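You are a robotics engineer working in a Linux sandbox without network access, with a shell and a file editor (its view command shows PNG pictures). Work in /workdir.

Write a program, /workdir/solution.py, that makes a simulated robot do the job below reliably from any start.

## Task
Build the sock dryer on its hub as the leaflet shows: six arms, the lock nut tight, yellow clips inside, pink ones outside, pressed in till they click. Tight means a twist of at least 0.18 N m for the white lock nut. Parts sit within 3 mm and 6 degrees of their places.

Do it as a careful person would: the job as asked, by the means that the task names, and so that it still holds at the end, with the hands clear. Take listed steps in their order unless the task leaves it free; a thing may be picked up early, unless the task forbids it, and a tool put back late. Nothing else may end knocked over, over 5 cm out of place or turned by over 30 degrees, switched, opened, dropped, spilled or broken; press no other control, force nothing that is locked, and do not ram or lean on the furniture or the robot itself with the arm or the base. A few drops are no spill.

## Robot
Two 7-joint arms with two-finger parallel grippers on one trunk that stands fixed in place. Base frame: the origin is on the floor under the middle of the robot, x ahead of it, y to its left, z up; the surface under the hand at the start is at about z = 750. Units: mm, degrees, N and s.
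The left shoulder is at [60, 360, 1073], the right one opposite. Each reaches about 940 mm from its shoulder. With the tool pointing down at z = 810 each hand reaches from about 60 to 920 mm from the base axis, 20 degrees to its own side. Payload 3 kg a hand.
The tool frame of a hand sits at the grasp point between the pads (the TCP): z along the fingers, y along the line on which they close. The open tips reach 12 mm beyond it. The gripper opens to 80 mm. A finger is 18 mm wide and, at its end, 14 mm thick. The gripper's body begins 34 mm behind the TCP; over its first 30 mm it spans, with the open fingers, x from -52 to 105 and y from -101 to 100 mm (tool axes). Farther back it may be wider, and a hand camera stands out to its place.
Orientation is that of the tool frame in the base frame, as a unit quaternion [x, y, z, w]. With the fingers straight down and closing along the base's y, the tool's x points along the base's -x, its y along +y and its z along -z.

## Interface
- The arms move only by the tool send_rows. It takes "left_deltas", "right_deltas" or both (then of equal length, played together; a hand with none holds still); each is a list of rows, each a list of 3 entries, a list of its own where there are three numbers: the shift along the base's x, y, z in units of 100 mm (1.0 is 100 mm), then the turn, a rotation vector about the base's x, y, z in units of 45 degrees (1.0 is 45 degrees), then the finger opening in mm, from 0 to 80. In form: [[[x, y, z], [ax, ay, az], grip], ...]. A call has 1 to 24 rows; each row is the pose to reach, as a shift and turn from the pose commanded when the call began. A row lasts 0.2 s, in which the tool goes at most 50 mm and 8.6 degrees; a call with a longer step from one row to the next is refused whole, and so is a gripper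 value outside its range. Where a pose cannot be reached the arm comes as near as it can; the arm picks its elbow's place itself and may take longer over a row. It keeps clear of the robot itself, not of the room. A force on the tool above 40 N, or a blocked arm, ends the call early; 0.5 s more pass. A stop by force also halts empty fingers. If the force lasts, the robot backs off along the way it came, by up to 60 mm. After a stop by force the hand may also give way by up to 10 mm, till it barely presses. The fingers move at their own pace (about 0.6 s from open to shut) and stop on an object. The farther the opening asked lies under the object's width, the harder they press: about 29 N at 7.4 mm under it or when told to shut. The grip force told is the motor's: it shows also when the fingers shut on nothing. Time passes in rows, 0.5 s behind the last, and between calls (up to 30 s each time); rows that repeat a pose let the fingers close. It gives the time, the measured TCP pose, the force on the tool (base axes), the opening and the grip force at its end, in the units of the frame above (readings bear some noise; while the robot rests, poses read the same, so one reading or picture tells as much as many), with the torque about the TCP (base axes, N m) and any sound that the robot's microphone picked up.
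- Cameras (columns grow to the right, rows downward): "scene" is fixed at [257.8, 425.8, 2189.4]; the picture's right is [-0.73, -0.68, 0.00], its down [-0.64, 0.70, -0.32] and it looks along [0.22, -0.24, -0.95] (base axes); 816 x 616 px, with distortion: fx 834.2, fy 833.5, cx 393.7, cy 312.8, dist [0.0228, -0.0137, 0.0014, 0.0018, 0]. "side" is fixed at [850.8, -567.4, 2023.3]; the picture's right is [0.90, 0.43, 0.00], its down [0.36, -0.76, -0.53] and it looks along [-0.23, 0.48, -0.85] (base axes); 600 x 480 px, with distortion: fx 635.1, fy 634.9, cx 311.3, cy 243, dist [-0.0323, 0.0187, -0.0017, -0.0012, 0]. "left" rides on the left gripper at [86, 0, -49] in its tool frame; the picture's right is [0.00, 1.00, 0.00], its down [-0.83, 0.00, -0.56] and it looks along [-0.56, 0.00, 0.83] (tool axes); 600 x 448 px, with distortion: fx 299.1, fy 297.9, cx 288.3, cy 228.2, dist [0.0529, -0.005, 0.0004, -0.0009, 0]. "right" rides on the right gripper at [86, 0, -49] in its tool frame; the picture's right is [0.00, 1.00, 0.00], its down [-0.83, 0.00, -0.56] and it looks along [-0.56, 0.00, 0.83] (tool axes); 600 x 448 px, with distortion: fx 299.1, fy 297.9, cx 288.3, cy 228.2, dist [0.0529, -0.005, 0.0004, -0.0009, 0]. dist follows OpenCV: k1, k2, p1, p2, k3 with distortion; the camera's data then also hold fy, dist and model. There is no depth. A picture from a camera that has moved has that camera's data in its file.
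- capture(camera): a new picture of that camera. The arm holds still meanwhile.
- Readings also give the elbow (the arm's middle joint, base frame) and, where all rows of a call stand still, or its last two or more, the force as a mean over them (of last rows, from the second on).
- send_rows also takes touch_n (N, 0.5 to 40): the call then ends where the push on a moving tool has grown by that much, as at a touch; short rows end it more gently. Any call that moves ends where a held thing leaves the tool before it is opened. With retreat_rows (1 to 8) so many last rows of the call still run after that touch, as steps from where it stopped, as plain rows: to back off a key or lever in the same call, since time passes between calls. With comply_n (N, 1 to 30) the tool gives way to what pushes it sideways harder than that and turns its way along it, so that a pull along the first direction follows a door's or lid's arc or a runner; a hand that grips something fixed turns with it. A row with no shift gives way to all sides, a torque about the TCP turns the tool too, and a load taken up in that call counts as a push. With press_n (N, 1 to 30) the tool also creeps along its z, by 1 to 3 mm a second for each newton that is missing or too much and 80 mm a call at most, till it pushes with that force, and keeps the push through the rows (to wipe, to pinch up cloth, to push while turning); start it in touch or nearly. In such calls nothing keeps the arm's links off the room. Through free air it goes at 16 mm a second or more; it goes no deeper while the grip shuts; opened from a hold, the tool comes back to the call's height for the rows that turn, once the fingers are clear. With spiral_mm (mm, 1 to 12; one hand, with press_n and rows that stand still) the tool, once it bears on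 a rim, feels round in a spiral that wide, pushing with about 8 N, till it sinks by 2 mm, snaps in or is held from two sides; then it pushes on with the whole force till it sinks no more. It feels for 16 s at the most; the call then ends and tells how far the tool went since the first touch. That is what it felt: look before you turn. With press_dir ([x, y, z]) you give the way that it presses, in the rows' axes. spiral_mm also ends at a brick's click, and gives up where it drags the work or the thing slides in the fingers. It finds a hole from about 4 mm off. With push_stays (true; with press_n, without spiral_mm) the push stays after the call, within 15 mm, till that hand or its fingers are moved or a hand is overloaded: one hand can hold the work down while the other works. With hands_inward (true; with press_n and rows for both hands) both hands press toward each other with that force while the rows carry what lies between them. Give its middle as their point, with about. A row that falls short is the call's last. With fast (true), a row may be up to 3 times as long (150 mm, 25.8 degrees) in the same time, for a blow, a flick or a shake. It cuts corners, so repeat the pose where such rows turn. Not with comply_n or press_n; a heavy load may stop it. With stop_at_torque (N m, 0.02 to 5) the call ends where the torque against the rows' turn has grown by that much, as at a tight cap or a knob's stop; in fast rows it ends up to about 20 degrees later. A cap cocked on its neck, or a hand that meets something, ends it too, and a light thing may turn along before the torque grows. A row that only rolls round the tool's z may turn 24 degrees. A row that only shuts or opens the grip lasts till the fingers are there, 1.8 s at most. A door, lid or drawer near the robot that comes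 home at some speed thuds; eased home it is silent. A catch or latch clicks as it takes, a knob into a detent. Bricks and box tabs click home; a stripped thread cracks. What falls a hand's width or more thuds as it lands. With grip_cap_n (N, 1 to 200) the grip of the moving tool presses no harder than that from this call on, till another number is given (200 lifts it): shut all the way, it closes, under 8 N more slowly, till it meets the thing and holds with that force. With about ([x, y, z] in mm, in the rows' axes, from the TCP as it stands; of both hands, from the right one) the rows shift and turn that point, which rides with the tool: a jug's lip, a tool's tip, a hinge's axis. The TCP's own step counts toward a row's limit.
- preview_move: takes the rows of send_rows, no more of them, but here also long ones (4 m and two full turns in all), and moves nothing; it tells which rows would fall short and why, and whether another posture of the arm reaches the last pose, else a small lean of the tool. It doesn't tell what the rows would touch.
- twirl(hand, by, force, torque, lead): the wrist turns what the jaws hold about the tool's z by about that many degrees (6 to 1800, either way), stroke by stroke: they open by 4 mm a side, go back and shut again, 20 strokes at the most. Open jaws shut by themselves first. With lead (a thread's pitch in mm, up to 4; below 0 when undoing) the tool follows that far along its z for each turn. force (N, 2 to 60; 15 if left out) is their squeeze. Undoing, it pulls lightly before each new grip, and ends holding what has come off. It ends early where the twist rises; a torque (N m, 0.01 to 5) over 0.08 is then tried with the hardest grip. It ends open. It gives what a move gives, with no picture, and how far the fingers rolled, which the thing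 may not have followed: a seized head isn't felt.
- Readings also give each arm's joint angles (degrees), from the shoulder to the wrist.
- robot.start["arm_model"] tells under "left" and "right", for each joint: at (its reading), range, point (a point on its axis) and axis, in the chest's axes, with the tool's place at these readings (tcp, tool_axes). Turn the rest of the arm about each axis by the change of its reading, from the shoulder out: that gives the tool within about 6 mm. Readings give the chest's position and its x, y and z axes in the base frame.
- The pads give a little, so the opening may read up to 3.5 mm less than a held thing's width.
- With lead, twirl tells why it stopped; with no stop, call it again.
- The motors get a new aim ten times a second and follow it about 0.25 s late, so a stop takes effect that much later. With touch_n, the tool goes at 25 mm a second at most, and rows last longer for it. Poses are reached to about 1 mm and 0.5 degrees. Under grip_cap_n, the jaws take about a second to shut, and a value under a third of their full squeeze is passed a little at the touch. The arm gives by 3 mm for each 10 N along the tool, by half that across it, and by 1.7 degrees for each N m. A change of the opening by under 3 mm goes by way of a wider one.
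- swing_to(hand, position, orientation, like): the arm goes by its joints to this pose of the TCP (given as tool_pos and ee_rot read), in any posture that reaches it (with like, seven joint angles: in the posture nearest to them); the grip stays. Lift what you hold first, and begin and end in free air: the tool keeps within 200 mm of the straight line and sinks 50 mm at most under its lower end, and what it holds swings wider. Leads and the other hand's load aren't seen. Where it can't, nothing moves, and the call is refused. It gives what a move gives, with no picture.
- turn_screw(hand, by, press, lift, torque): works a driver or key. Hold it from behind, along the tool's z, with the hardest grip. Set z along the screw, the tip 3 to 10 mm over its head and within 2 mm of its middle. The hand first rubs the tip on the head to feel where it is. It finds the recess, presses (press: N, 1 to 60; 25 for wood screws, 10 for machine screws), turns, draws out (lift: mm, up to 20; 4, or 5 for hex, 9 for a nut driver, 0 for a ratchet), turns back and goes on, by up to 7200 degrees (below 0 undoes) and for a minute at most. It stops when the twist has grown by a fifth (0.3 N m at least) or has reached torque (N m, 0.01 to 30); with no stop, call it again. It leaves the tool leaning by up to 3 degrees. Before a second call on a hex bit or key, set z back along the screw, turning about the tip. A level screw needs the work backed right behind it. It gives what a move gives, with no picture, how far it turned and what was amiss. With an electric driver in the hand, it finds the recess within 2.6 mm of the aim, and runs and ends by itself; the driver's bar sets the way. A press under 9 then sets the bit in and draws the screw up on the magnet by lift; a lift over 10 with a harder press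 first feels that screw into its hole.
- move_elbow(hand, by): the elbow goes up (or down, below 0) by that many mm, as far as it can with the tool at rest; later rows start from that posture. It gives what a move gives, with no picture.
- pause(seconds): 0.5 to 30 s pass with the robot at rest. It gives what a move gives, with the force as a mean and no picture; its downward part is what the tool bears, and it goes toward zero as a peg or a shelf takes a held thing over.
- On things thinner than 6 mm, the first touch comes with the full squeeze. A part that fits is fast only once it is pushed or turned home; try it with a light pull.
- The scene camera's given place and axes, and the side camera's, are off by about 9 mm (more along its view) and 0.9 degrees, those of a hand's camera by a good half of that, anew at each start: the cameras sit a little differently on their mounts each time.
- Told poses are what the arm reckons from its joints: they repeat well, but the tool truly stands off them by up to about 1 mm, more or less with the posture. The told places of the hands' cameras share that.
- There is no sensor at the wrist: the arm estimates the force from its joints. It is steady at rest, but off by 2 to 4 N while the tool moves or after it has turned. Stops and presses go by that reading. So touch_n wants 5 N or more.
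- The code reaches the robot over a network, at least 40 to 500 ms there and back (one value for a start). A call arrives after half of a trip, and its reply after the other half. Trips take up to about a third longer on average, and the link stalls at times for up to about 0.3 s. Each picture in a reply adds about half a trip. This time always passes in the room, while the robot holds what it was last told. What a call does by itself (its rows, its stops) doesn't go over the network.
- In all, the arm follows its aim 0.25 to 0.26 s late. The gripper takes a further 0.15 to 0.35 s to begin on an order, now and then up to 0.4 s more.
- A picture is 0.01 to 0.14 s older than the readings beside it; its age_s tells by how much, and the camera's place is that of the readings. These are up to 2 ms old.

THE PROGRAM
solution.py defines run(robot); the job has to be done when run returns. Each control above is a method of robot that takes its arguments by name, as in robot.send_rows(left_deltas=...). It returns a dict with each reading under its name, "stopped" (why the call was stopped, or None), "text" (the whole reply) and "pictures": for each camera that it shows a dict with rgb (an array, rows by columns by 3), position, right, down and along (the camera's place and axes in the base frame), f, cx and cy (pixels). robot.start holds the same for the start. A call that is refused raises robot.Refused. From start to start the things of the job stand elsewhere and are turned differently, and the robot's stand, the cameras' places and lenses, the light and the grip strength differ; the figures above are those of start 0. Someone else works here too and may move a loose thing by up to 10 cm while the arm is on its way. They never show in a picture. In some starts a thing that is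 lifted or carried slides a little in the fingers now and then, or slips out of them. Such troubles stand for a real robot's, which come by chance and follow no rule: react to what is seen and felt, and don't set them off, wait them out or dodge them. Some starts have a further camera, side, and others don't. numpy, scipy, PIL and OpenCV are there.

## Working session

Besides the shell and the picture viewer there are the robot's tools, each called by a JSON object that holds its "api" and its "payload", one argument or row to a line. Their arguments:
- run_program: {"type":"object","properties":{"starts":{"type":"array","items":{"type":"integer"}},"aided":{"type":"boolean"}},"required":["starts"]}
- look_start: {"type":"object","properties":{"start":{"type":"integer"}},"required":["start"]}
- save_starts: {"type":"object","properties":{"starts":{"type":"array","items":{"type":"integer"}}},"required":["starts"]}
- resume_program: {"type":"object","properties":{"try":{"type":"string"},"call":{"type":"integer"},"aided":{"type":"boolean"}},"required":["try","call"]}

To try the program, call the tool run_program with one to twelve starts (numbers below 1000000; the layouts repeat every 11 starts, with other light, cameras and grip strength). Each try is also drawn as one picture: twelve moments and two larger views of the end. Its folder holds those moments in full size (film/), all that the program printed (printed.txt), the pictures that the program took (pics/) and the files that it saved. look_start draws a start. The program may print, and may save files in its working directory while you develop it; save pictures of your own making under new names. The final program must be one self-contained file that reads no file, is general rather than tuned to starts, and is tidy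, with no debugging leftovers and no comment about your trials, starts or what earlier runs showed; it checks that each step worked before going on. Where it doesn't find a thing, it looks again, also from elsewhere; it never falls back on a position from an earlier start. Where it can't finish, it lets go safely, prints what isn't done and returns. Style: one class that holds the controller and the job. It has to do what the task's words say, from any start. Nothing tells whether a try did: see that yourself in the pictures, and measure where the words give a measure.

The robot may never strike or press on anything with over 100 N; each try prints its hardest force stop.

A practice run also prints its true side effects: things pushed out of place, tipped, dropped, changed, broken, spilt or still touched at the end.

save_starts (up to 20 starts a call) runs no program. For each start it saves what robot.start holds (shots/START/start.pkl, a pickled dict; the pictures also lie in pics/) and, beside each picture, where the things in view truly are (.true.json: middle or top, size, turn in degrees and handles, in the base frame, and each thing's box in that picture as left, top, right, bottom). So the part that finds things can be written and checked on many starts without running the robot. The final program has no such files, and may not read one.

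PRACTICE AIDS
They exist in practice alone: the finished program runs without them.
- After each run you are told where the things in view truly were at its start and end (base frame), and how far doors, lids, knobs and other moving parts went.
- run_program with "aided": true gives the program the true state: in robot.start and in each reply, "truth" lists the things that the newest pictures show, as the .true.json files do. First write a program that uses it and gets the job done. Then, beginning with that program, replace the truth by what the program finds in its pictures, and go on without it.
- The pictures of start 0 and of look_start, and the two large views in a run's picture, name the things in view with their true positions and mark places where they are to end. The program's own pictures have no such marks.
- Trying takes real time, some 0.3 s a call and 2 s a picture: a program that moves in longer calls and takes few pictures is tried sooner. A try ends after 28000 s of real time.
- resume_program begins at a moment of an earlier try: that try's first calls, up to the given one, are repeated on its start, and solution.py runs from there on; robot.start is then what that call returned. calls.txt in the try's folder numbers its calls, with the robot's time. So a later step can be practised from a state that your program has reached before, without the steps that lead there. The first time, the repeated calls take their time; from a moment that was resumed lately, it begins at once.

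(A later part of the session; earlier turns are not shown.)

View /workdir/v/sc0.png

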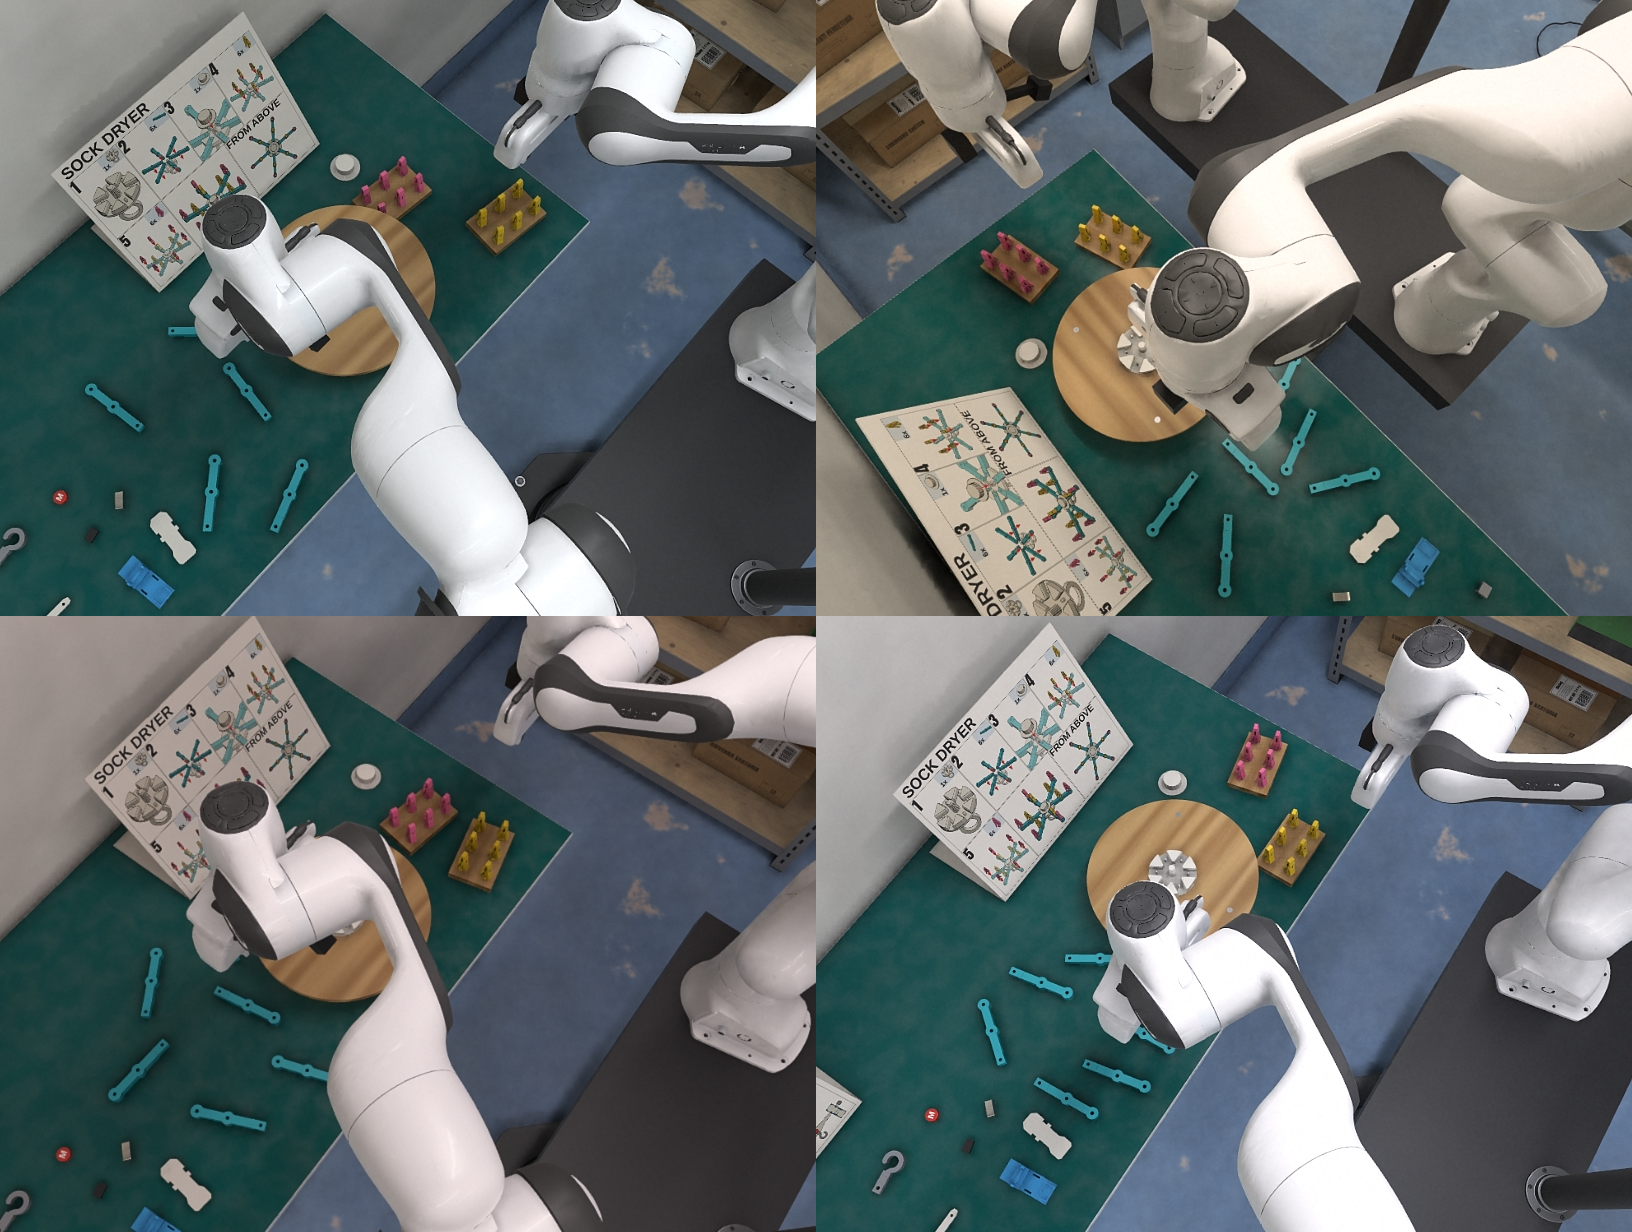

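View /workdir/v/sc1.png

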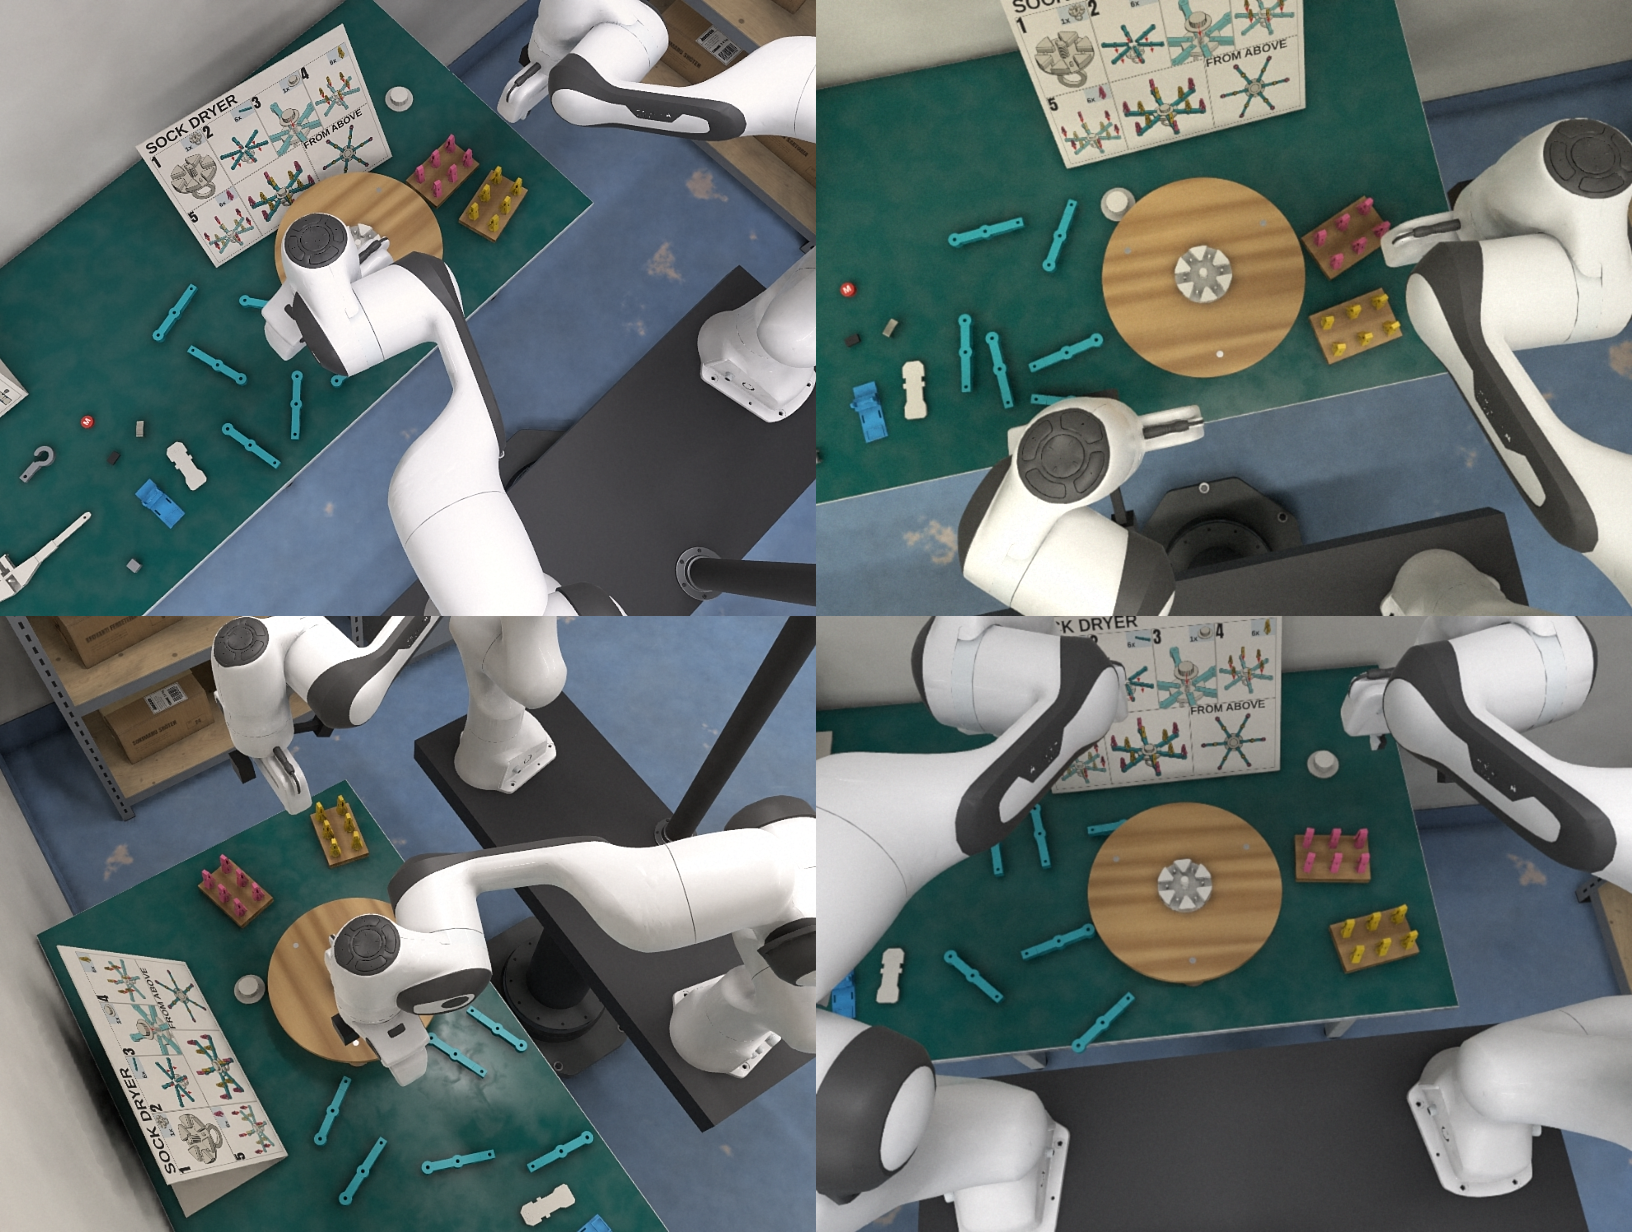

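View /workdir/v/sc2.png

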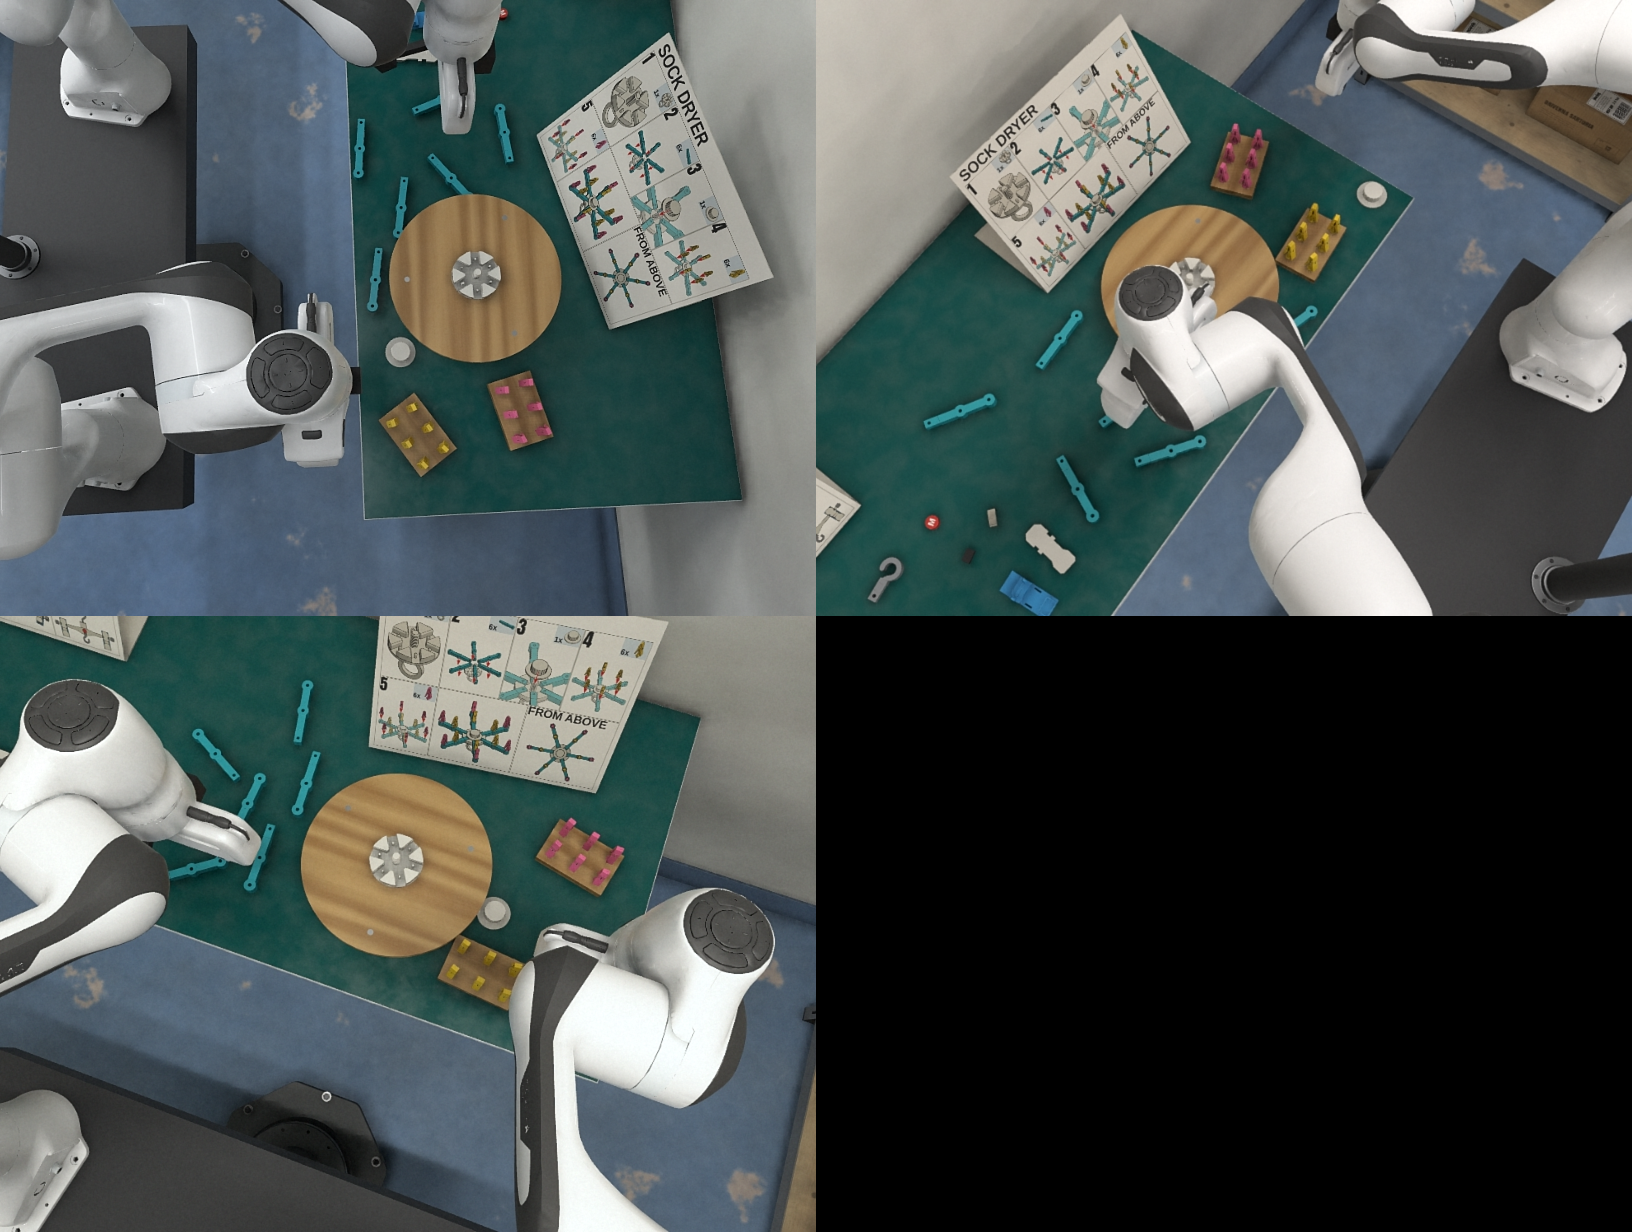

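```bash
cd /workdir; python3 -c "
import json,glob
for i in range(11):
    seen={}
    for f in glob.glob(f'shots/{i}/pics/*.true.json'):
        d=json.load(open(f))
        for t in d['things']:
            seen[(t['name'],tuple(t['centre']))]=t
        ks=set(d)-{'time_s','things'}
        if ks: print(ks)
    print('START',i)
    by={}
    for k in sorted(seen):
        t=seen[k]; by.setdefault(t['name'],[]).append('%d,%d,%d/%d'%(*t['centre'],t['yaw']))
        ex=set(t)-{'name','centre','size','yaw','tilt','foot_top_z','box'}
        if ex or not('arm' in t['name'] or 'clip' in t['name']): print(t)
    for n in by: print('  ',n,' '.join(by[n]))
"
```

```text
START 0
   pink swivel clip 724,-151,788/1 729,-107,788/-10 733,-62,788/-21 779,-67,788/-18
   teal dryer arm 499,416,758/-69 598,502,758/-49 680,341,758/-8 816,316,758/-136 829,517,758/6 839,180,758/-88
   yellow swivel clip 535,-262,788/0 540,-218,788/-11 546,-173,788/-22 580,-268,788/3 586,-223,788/-8 591,-179,788/-19
START 1
   pink swivel clip 549,-216,788/-3 558,-260,788/8 567,-304,788/19 594,-207,788/0
   teal dryer arm 369,258,758/-160 411,448,758/150 422,348,758/20 515,320,758/92 643,393,758/43 655,272,758/9
   yellow swivel clip 373,-143,788/2 387,-186,788/13 400,-229,788/24 417,-129,788/5 431,-172,788/16 444,-215,788/27
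START 2
   pink swivel clip 665,-359,788/-2 672,-314,788/-13 678,-270,788/-24 724,-277,788/-21
   teal dryer arm 553,189,758/20 607,328,758/25 709,163,758/-169 778,358,758/88 838,85,758/-25 870,232,758/-56
   yellow swivel clip 523,-291,788/-1 533,-334,788/10 544,-378,788/21 567,-280,788/2 578,-323,788/13 589,-367,788/24
START 3
   pink swivel clip 654,-381,788/-2 664,-425,788/9 674,-469,788/20 699,-371,788/1
   teal dryer arm 552,248,758/-167 556,161,758/-176 602,328,758/-175 706,92,758/-147 767,188,758/-168 785,308,758/-34
   yellow swivel clip 507,-249,788/-14 508,-294,788/-3 509,-339,788/8 553,-248,788/-11 554,-293,788/0 555,-338,788/11
START 4
   pink swivel clip 670,-155,788/-11 673,-200,788/0 676,-245,788/11 716,-152,788/-8
   teal dryer arm 521,190,758/88 540,437,758/13 541,327,758/-43 698,386,758/-163 718,236,758/37 833,381,758/106
   yellow swivel clip 542,-185,788/0 554,-228,788/11 565,-272,788/22 587,-173,788/3 598,-217,788/14 610,-260,788/25
START 5
   pink swivel clip 608,-315,788/8 625,-356,788/19 642,-398,788/30 650,-297,788/11
   teal dryer arm 472,150,758/-107 547,253,758/5 552,143,758/-78 586,303,758/-8 747,119,758/150 779,239,758/94
   yellow swivel clip 469,-286,788/-5 477,-330,788/6 485,-375,788/17 515,-278,788/-2 522,-323,788/9 530,-367,788/20
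START 6
   pink swivel clip 638,-314,788/0 650,-357,788/11 662,-401,788/22 683,-302,788/3
   teal dryer arm 392,152,758/111 425,388,758/175 483,153,758/-67 583,310,758/-20 722,124,758/36 728,239,758/25
   yellow swivel clip 399,-399,788/-4 408,-355,788/-15 416,-311,788/-26 444,-408,788/-1 453,-364,788/-12 461,-320,788/-23
START 7
   pink swivel clip 450,-255,788/0 456,-211,788/-11 461,-166,788/-22 507,-171,788/-19
   teal dryer arm 226,202,758/129 326,410,758/45 371,269,758/-73 569,375,758/7 576,295,758/9 580,147,758/-85
   yellow swivel clip 291,-218,788/-5 299,-262,788/6 306,-306,788/17 337,-210,788/-2 344,-254,788/9 352,-299,788/20
START 8
   pink swivel clip 762,-309,788/0 774,-352,788/11 785,-396,788/22 807,-297,788/3
   teal dryer arm 518,188,758/-95 537,-84,758/-99 594,60,758/-99 689,286,758/21 697,117,758/-52 812,208,758/96
   yellow swivel clip 557,-357,788/20 582,-394,788/31 595,-331,788/23 608,-431,788/42 620,-368,788/34 646,-405,788/45
START 9
   pink swivel clip 674,-300,788/5 689,-343,788/16 704,-385,788/27 717,-285,788/8
   teal dryer arm 439,-106,758/-106 478,201,758/-126 567,345,758/158 588,174,758/-105 764,155,758/-86 819,361,758/-121
   yellow swivel clip 474,-228,788/-10 478,-273,788/1 482,-318,788/12 520,-224,788/-7 524,-269,788/4 528,-313,788/15
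START 10
   pink swivel clip 772,-380,788/-6 782,-336,788/-17 793,-293,788/-28 838,-303,788/-25
   teal dryer arm 558,292,758/-54 618,187,758/-177 703,245,758/-3 774,337,758/60 776,160,758/-176 907,218,758/12
   yellow swivel clip 528,-287,788/2 532,-242,788/-9 536,-197,788/-20 574,-291,788/5 578,-246,788/-6 582,-201,788/-17
```

```bash
cd /workdir; mkdir -p dev; cat > dev/base.py <<'EOF'
import numpy as np, cv2, pickle, time
from scipy.spatial.transform import Rotation as Rot

def down(yaw):
    return Rot.from_euler('z', yaw, degrees=True) * Rot.from_quat([0, 1, 0, 0])

class Base:
    def __init__(self, robot):
        self.robot = robot
        self.last = robot.start
        self.pos = {h: np.array(robot.start[h + '_tool_pos'], float) for h in ('left', 'right')}
        self.rot = {h: Rot.from_quat(robot.start[h + '_ee_rot']) for h in ('left', 'right')}
        self.grip = {h: 80.0 for h in ('left', 'right')}
        self.n = 0
    def move(self, h, pos=None, rot=None, grip=None, step=45, hold=0, **kw):
        p0, r0 = self.pos[h], self.rot[h]
        p1 = p0 if pos is None else np.array(pos, float)
        r1 = r0 if rot is None else rot
        if grip is not None: self.grip[h] = grip
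        rv = (r1 * r0.inv()).as_rotvec(degrees=True)
        n = int(max(1, np.ceil(np.linalg.norm(p1 - p0) / step), np.ceil(np.linalg.norm(rv) / 8)))
        fr = [k / n for k in range(1, n + 1)] + [1] * hold
        f0 = 0
        while fr:
            part, fr = fr[:24], fr[24:]
            rows = [[((p1 - p0) * (f - f0) / 100).tolist(), (rv * (f - f0) / 45).tolist(), self.grip[h]] for f in part]
            self.last = self.robot.send_rows(**{h + '_deltas': rows}, **kw)
            f0 = part[-1]
            if self.last['stopped']:
                print('STOP', self.last['stopped'])
                self.pos[h] = np.array(self.last[h + '_tool_pos']); self.rot[h] = Rot.from_quat(self.last[h + '_ee_rot'])
                return self.last
        self.pos[h], self.rot[h] = p1, r1
        return self.last
    def show(self, h, tag=''):
        r = self.last
        print(tag, 't', r['time_s'], r[h + '_tool_pos'], r[h + '_ee_rot'], 'F', r[h + '_ft_force'], 'T', r[h + '_wrist_torque'], 'o', r[h + '_opening'], r[h + '_finger_force'], 'q', r[h + '_joint angles'])
    def snap(self, cam, name):
        r = self.robot.capture(camera=cam)
        p = dict(r['pictures'][cam])
        if cam in ('left', 'right'):
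            p['tcp'] = r.get(cam + '_tool_pos', self.last[cam + '_tool_pos']); p['quat'] = r.get(cam + '_ee_rot', self.last[cam + '_ee_rot'])
        pickle.dump(p, open(name + '.pkl', 'wb'))
        return r
EOF
cat dev/base.py > solution.py; cat >> solution.py <<'EOF'

def run(robot):
    b = Base(robot)
    print(dir(robot))
    r = b.move('right', [450, -350, 1100])
    print(r['text']); print(r.keys(), r['pictures'].keys())
    r = b.move('left', [700, 100, 1020]); b.show('left')
    r = b.snap('left', 'a0'); print(r['text']); print(r.keys())
    tilt = Rot.from_euler('y', -15, degrees=True)
    for i, y in enumerate([200, 110, 20]):
        b.move('left', [880, y, 930], tilt * down(0)); b.show('left'); b.snap('left', 'leaf%d' % i)
    b.move('left', [620, 100, 1000], down(0)); b.show('left'); b.snap('left', 'h0')
    b.move('left', [680, 100, 940], Rot.from_euler('y', 34, degrees=True) * down(0)); b.show('left'); b.snap('left', 'h1')
    b.move('left', [680, 341, 940], down(0))
    b.move('left', [660, 341, 820], down(0)); b.show('left'); b.snap('left', 'arm0')
    b.move('left', [680, 341, 800], down(80)); b.show('left'); b.snap('left', 'arm1')
    b.move('left', [680, 341, 940], down(80))
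    b.move('left', [450, 500, 1100], down(0))
    b.move('right', [530, -218, 870], down(0)); b.show('right'); b.snap('right', 'c0')
    b.move('right', [560, -260, 850], down(80)); b.show('right'); b.snap('right', 'c1')
    b.move('right', [560, -260, 950], down(0))
    b.move('right', [830, -130, 950], down(0))
    b.move('right', [830, -130, 860], down(0));  b.snap('right', 'n0')
    b.move('right', [830, -130, 1000], down(0))
    b.move('right', [450, -450, 1100], down(0))
    b.snap('scene', 's'); b.snap('side', 'd')
EOF
```

```text
(no output)
```

{"api": "run_program", "payload": {
  "starts": [0],
  "aided": true
}}

```text
start 0: the program ran to its end; ended at 42 s after 32 calls; force stops 0; side effects: none; picture: runs/003_start0/film.png
truly, at the start (base frame, mm): teal dryer arm middle [839.0, 180.0, 758.0], turned -88.0 degrees; teal dryer arm middle [680.0, 341.0, 758.0], turned -8.0 degrees; teal dryer arm middle [598.0, 502.0, 758.0], turned -49.0 degrees; teal dryer arm middle [816.0, 316.0, 758.0], turned -136.0 degrees; teal dryer arm middle [499.0, 416.0, 758.0], turned -69.0 degrees; teal dryer arm middle [829.0, 517.0, 758.0], turned 6.0 degrees; yellow swivel clip middle [546.0, -173.0, 788.0], turned -22.0 degrees; yellow swivel clip middle [540.0, -218.0, 788.0], turned -11.0 degrees; yellow swivel clip middle [535.0, -262.0, 788.0], turned 0.0 degrees; yellow swivel clip middle [591.0, -179.0, 788.0], turned -19.0 degrees; yellow swivel clip middle [586.0, -223.0, 788.0], turned -8.0 degrees; yellow swivel clip middle [580.0, -268.0, 788.0], turned 3.0 degrees; pink swivel clip middle [733.0, -62.0, 788.0], turned -21.0 degrees; pink swivel clip middle [729.0, -107.0, 788.0], turned -10.0 degrees; pink swivel clip middle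 [724.0, -151.0, 788.0], turned 1.0 degrees; pink swivel clip middle [779.0, -67.0, 788.0], turned -18.0 degrees
truly, at the end (base frame, mm): teal dryer arm middle [839.0, 180.0, 758.0], turned -88.0 degrees; teal dryer arm middle [680.0, 341.0, 758.0], turned -8.0 degrees; teal dryer arm middle [598.0, 502.0, 758.0], turned -49.0 degrees; teal dryer arm middle [816.0, 316.0, 758.0], turned -136.0 degrees; teal dryer arm middle [499.0, 416.0, 758.0], turned -69.0 degrees; teal dryer arm middle [829.0, 517.0, 758.0], turned 6.0 degrees; yellow swivel clip middle [546.0, -173.0, 788.0], turned -22.0 degrees; yellow swivel clip middle [540.0, -218.0, 788.0], turned -11.0 degrees; yellow swivel clip middle [535.0, -262.0, 788.0], turned 0.0 degrees; yellow swivel clip middle [591.0, -179.0, 788.0], turned -19.0 degrees; yellow swivel clip middle [586.0, -223.0, 788.0], turned -8.0 degrees; yellow swivel clip middle [580.0, -268.0, 788.0], turned 3.0 degrees; pink swivel clip middle [733.0, -62.0, 788.0], turned -21.0 degrees; pink swivel clip middle [729.0, -107.0, 788.0], turned -10.0 degrees; pink swivel clip middle [724.0, -151.0, 788.0], turned 1.0 degrees; pink swivel clip middle [779.0, -67.0, 788.0], turned -18.0 degrees
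ght_ee_rot: [0.0, 1.0, 0.002, 0.001]
right_ft_force: [-0.1, 0.2, 0.0]
right_wrist_torque: [0.0, 0.23, 0.06]
right_opening: 79.9
right_finger_force: 0.0
right_joint angles: [6.3, -29.3, -4.5, 143.4, -2.2, 65.8, 3.2]
right_elbow: [-21.9, -375.0, 1389.1]
right joints allow a turn about the tool's z of: [170.0, -270.0]
chest position: [0.2, 0.0, 1073.0]
chest axes: [[1.0, -0.0001, -0.0001], [0.0001, 1.0, 0.0], [0.0001, 0.0, 1.0]]
dict_keys(['stopped', 'text', 'time_s', 'left_tool_pos', 'left_ee_rot', 'left_ft_force', 'left_wrist_torque', 'left_opening', 'left_finger_force', 'left_joint angles', 'left_elbow', 'right_tool_pos', 'right_ee_rot', 'right_ft_force', 'right_wrist_torque', 'right_opening', 'right_finger_force', 'right_joint angles', 'right_elbow', "right joints allow a turn about the tool's z of", 'chest position', 'chest axes', 'truth', 'pictures']) dict_keys([])
 t 3.9 [700.3, 100.6, 1021.1] [0.0, 1.0, 0.0, 0.0] F [-0.2, -0.8, 0.2] T [-0.05, 0.01, 0.12] o 79.9 0.1 q [16.2, 27.8, 7.2, 87.2, -3.7, 65.2, 24.2]
taken
dict_keys(['stopped', 'text', 'taken', 'truth', 'pictures'])
 t 6.5 [879.9, 199.7, 930.0] [0.0, 0.991, -0.001, 0.132] F [1.1, 1.0, 0.6] T [-0.13, 0.05, -0.05] o 79.9 0.0 q [10.0, 57.4, 2.9, 54.6, -6.5, 53.4, 14.5]
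 t 8.1 [877.9, 109.9, 929.5] [-0.001, 0.991, 0.0, 0.132] F [1.0, 1.9, -0.6] T [-0.11, -0.11, -0.01] o 79.9 0.0 q [20.7, 72.0, -9.6, 28.3, 4.6, 65.5, 17.6]
 t 8.9 [877.9, 110.4, 929.8] [0.0, 0.991, -0.001, 0.132] F [1.5, -0.3, 0.2] T [0.09, -0.03, 0.1] o 79.9 0.1 q [20.6, 71.7, -9.5, 28.7, 4.7, 65.5, 17.4]
 t 11.6 [618.0, 190.3, 999.9] [0.001, 1.0, -0.001, 0.003] F [1.2, 0.0, 0.8] T [-0.06, 0.07, 0.13] o 79.9 0.1 q [23.3, 10.3, -6.6, 116.5, 1.4, 53.0, 15.8]
 t 13.3 [677.9, 190.1, 939.6] [0.001, 0.957, 0.0, -0.289] F [-0.1, -0.8, -0.4] T [-0.05, -0.24, 0.36] o 79.9 0.1 q [15.5, 48.1, -4.4, 63.4, 9.9, 101.6, 10.7]
 t 17.9 [657.4, 431.9, 820.5] [0.001, 1.0, 0.001, 0.003] F [-0.6, -0.6, 0.2] T [-0.04, -0.07, 0.31] o 79.9 0.1 q [4.3, 31.4, -11.1, 115.6, 10.4, 33.6, -13.9]
 t 20.7 [677.8, 431.8, 800.2] [-0.643, 0.765, -0.001, 0.001] F [3.6, -2.5, 3.4] T [0.15, 0.35, 0.08] o 79.9 0.0 q [17.2, 39.3, -24.4, 109.4, 25.9, 36.7, 56.8]
 t 27.0 [530.2, -218.0, 870.5] [0.0, 1.0, -0.001, -0.001] F [0.4, 0.3, 1.0] T [-0.01, -0.01, 0.06] o 79.9 0.1 q [12.8, 10.7, 3.8, 139.2, -1.5, 30.3, 17.9]
 t 29.9 [560.0, -260.1, 850.4] [-0.644, 0.765, 0.001, -0.001] F [1.9, -1.3, 5.7] T [0.35, 0.07, 0.14] o 79.9 0.2 q [-2.3, 16.2, 12.8, 135.3, -7.2, 29.2, -63.8]
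```

```bash
cd /workdir; ls runs/003_start0 runs/003_start0/*/; head -c 1500 runs/003_start0/printed.txt; head -20 runs/003_start0/calls.txt | cut -c1-250; cat > dev/mont.py <<'EOF'
import sys, cv2, numpy as np, pickle
def load(f):
    if f.endswith('.pkl'): return pickle.load(open(f,'rb'))['rgb'][:,:,::-1].copy()
    return cv2.imread(f)
def mont(ims, cols, out, scale=1):
    h=max(i.shape[0] for i in ims); w=max(i.shape[1] for i in ims)
    ims=[cv2.copyMakeBorder(i,0,h-i.shape[0],0,w-i.shape[1],cv2.BORDER_CONSTANT) for i in ims]
    while len(ims)%cols: ims.append(ims[0]*0)
    m=np.vstack([np.hstack(ims[k:k+cols]) for k in range(0,len(ims),cols)])
    if scale!=1: m=cv2.resize(m,None,fx=scale,fy=scale,interpolation=cv2.INTER_CUBIC if scale>1 else cv2.INTER_AREA)
    cv2.imwrite(out,m)
if __name__=='__main__':
    out,cols,scale=sys.argv[1],int(sys.argv[2]),float(sys.argv[3])
    mont([load(f) for f in sys.argv[4:]],cols,out,scale)
EOF
```

```text
runs/003_start0:
a0.pkl
arm0.pkl
arm1.pkl
c0.pkl
c1.pkl
calls.txt
d.pkl
film
film.png
h0.pkl
h1.pkl
leaf0.pkl
leaf1.pkl
leaf2.pkl
n0.pkl
pics
printed.txt
s.pkl
solution.py

runs/003_start0/film/:
00_0s.png
01_7s.png
02_7s.png
03_12s.png
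04_18s.png
05_25s.png
06_25s.png
07_33s.png
08_42s.png
09_42s.png
10_42s.png
11_42s.png

runs/003_start0/pics/:
000_left.json
000_left.png
000_right.json
000_right.png
000_scene.json
000_scene.png
000_side.json
000_side.png
003_left.json
003_left.png
006_left.json
006_left.png
008_left.json
008_left.png
010_left.json
010_left.png
013_left.json
013_left.png
015_left.json
015_left.png
019_left.json
019_left.png
021_left.json
021_left.png
026_right.json
026_right.png
028_right.json
028_right.png
033_right.json
033_right.png
037_scene.json
037_scene.png
038_side.json
038_side.png
['Refused', '__class__', '__delattr__', '__dict__', '__dir__', '__doc__', '__eq__', '__firstlineno__', '__format__', '__ge__', '__getattr__', '__getattribute__', '__getstate__', '__gt__', '__hash__', '__init__', '__init_subclass__', '__le__', '__lt__', '__module__', '__ne__', '__new__', '__reduce__', '__reduce_ex__', '__repr__', '__setattr__', '__sizeof__', '__static_attributes__', '__str__', '__subclasshook__', '__weakref__', '_answer', '_n', 'start']
time_s: 1.6
left_tool_pos: [637.6, 257.5, 1109.4]
left_ee_rot: [0.0, 1.0, 0.0, 0.0]
left_ft_force: [-2.0, 0.9, -0.6]
left_wrist_torque: [-0.14, -0.34, 0.01]
left_opening: 79.9
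left_finger_force: 0.1
left_joint angles: [7.1, 5.2, 3.1, 106.2, -0.3, 68.5, 10.3]
left_elbow: [169.0, 341.8, 1380.2]
right_tool_pos: [449.8, -350.5, 1099.9]
right_ee_rot: [0.0, 1.0, 0.002, 0.001]
right_ft_force: [-0.1, 0.2, 0.0]
right_wrist_torque: [0.0, 0.23, 0.06]
right_opening: 79.9
right_finger_force: 0.0
right_joint angles: [6.3, -29.3, -4.5, 143.4, -2.2, 65.8, 3.2]
right_elbow: [-21.9, -375.0, 1389.1]
right joints allow a turn about the tool's z of: [170.0, -270.0]
chest position: [0.2, 0.0, 1073.0]
chest axes: [[1.0, -0.0001, -0.0001], [0.0001, 1.0, 0.0], [0.0001, 0.0, 1.0]]
dict_keys(['stopped', 'text', 'time_s', 'left_tool_pos', 'left_ee_rot', 'left_ft_force', 'left_wrist_torque', 'left_opening', 'left_finger_force', 'left_joint angles', 'left_elbow', 'right_tool_pos', 'right_ee_rot', 'right_ft_force', 'right_wrist_torque', 'right_opening', 'rig1 1.6 s send_rows
2 3.9 s send_rows
3 4.0 s capture
4 6.5 s send_rows
5 6.6 s capture
6 8.1 s send_rows
7 8.2 s capture
8 8.9 s send_rows
9 9.0 s capture
10 11.6 s send_rows
11 11.6 s capture
12 13.3 s send_rows
13 13.4 s capture
14 15.9 s send_rows
15 17.9 s send_rows
16 17.9 s capture
17 20.7 s send_rows
18 20.8 s capture
19 22.2 s send_rows
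20 25.1 s send_rows
```

View /workdir/runs/003_start0/film.png

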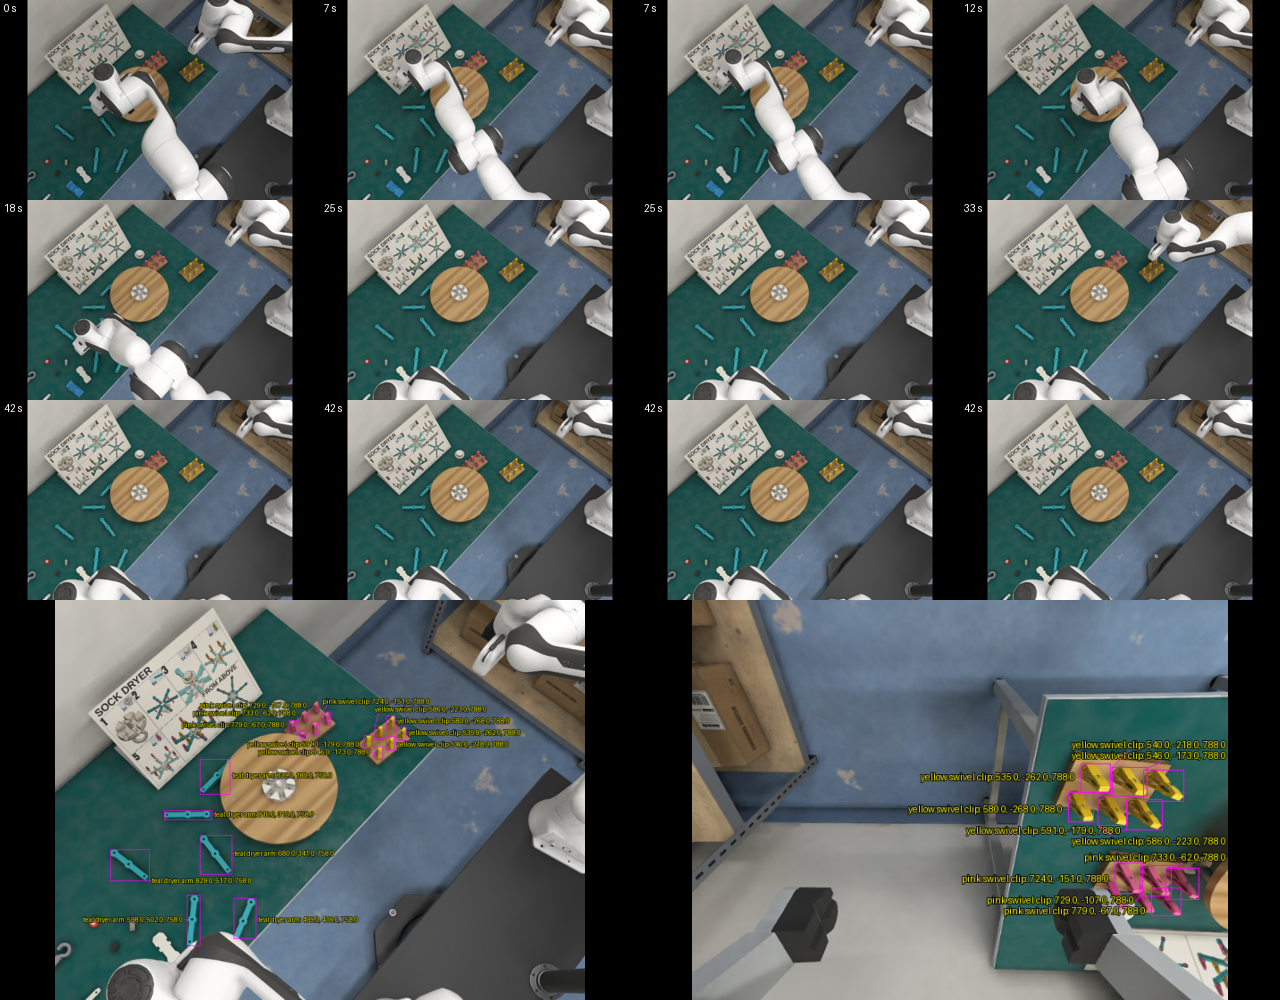

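```bash
cd /workdir; R=runs/003_start0; python3 -c "
import sys; sys.path.insert(0,'dev')
from mont import *
mont([load('$R/'+n+'.pkl')[::-1,::-1] for n in ['leaf0','leaf1']],2,'v/a.png',1.5)
mont([load('$R/'+n+'.pkl') for n in ['h0','h1','c0','c1','n0','arm1']],3,'v/b.png',1)
"
```

```text
(no output)
```

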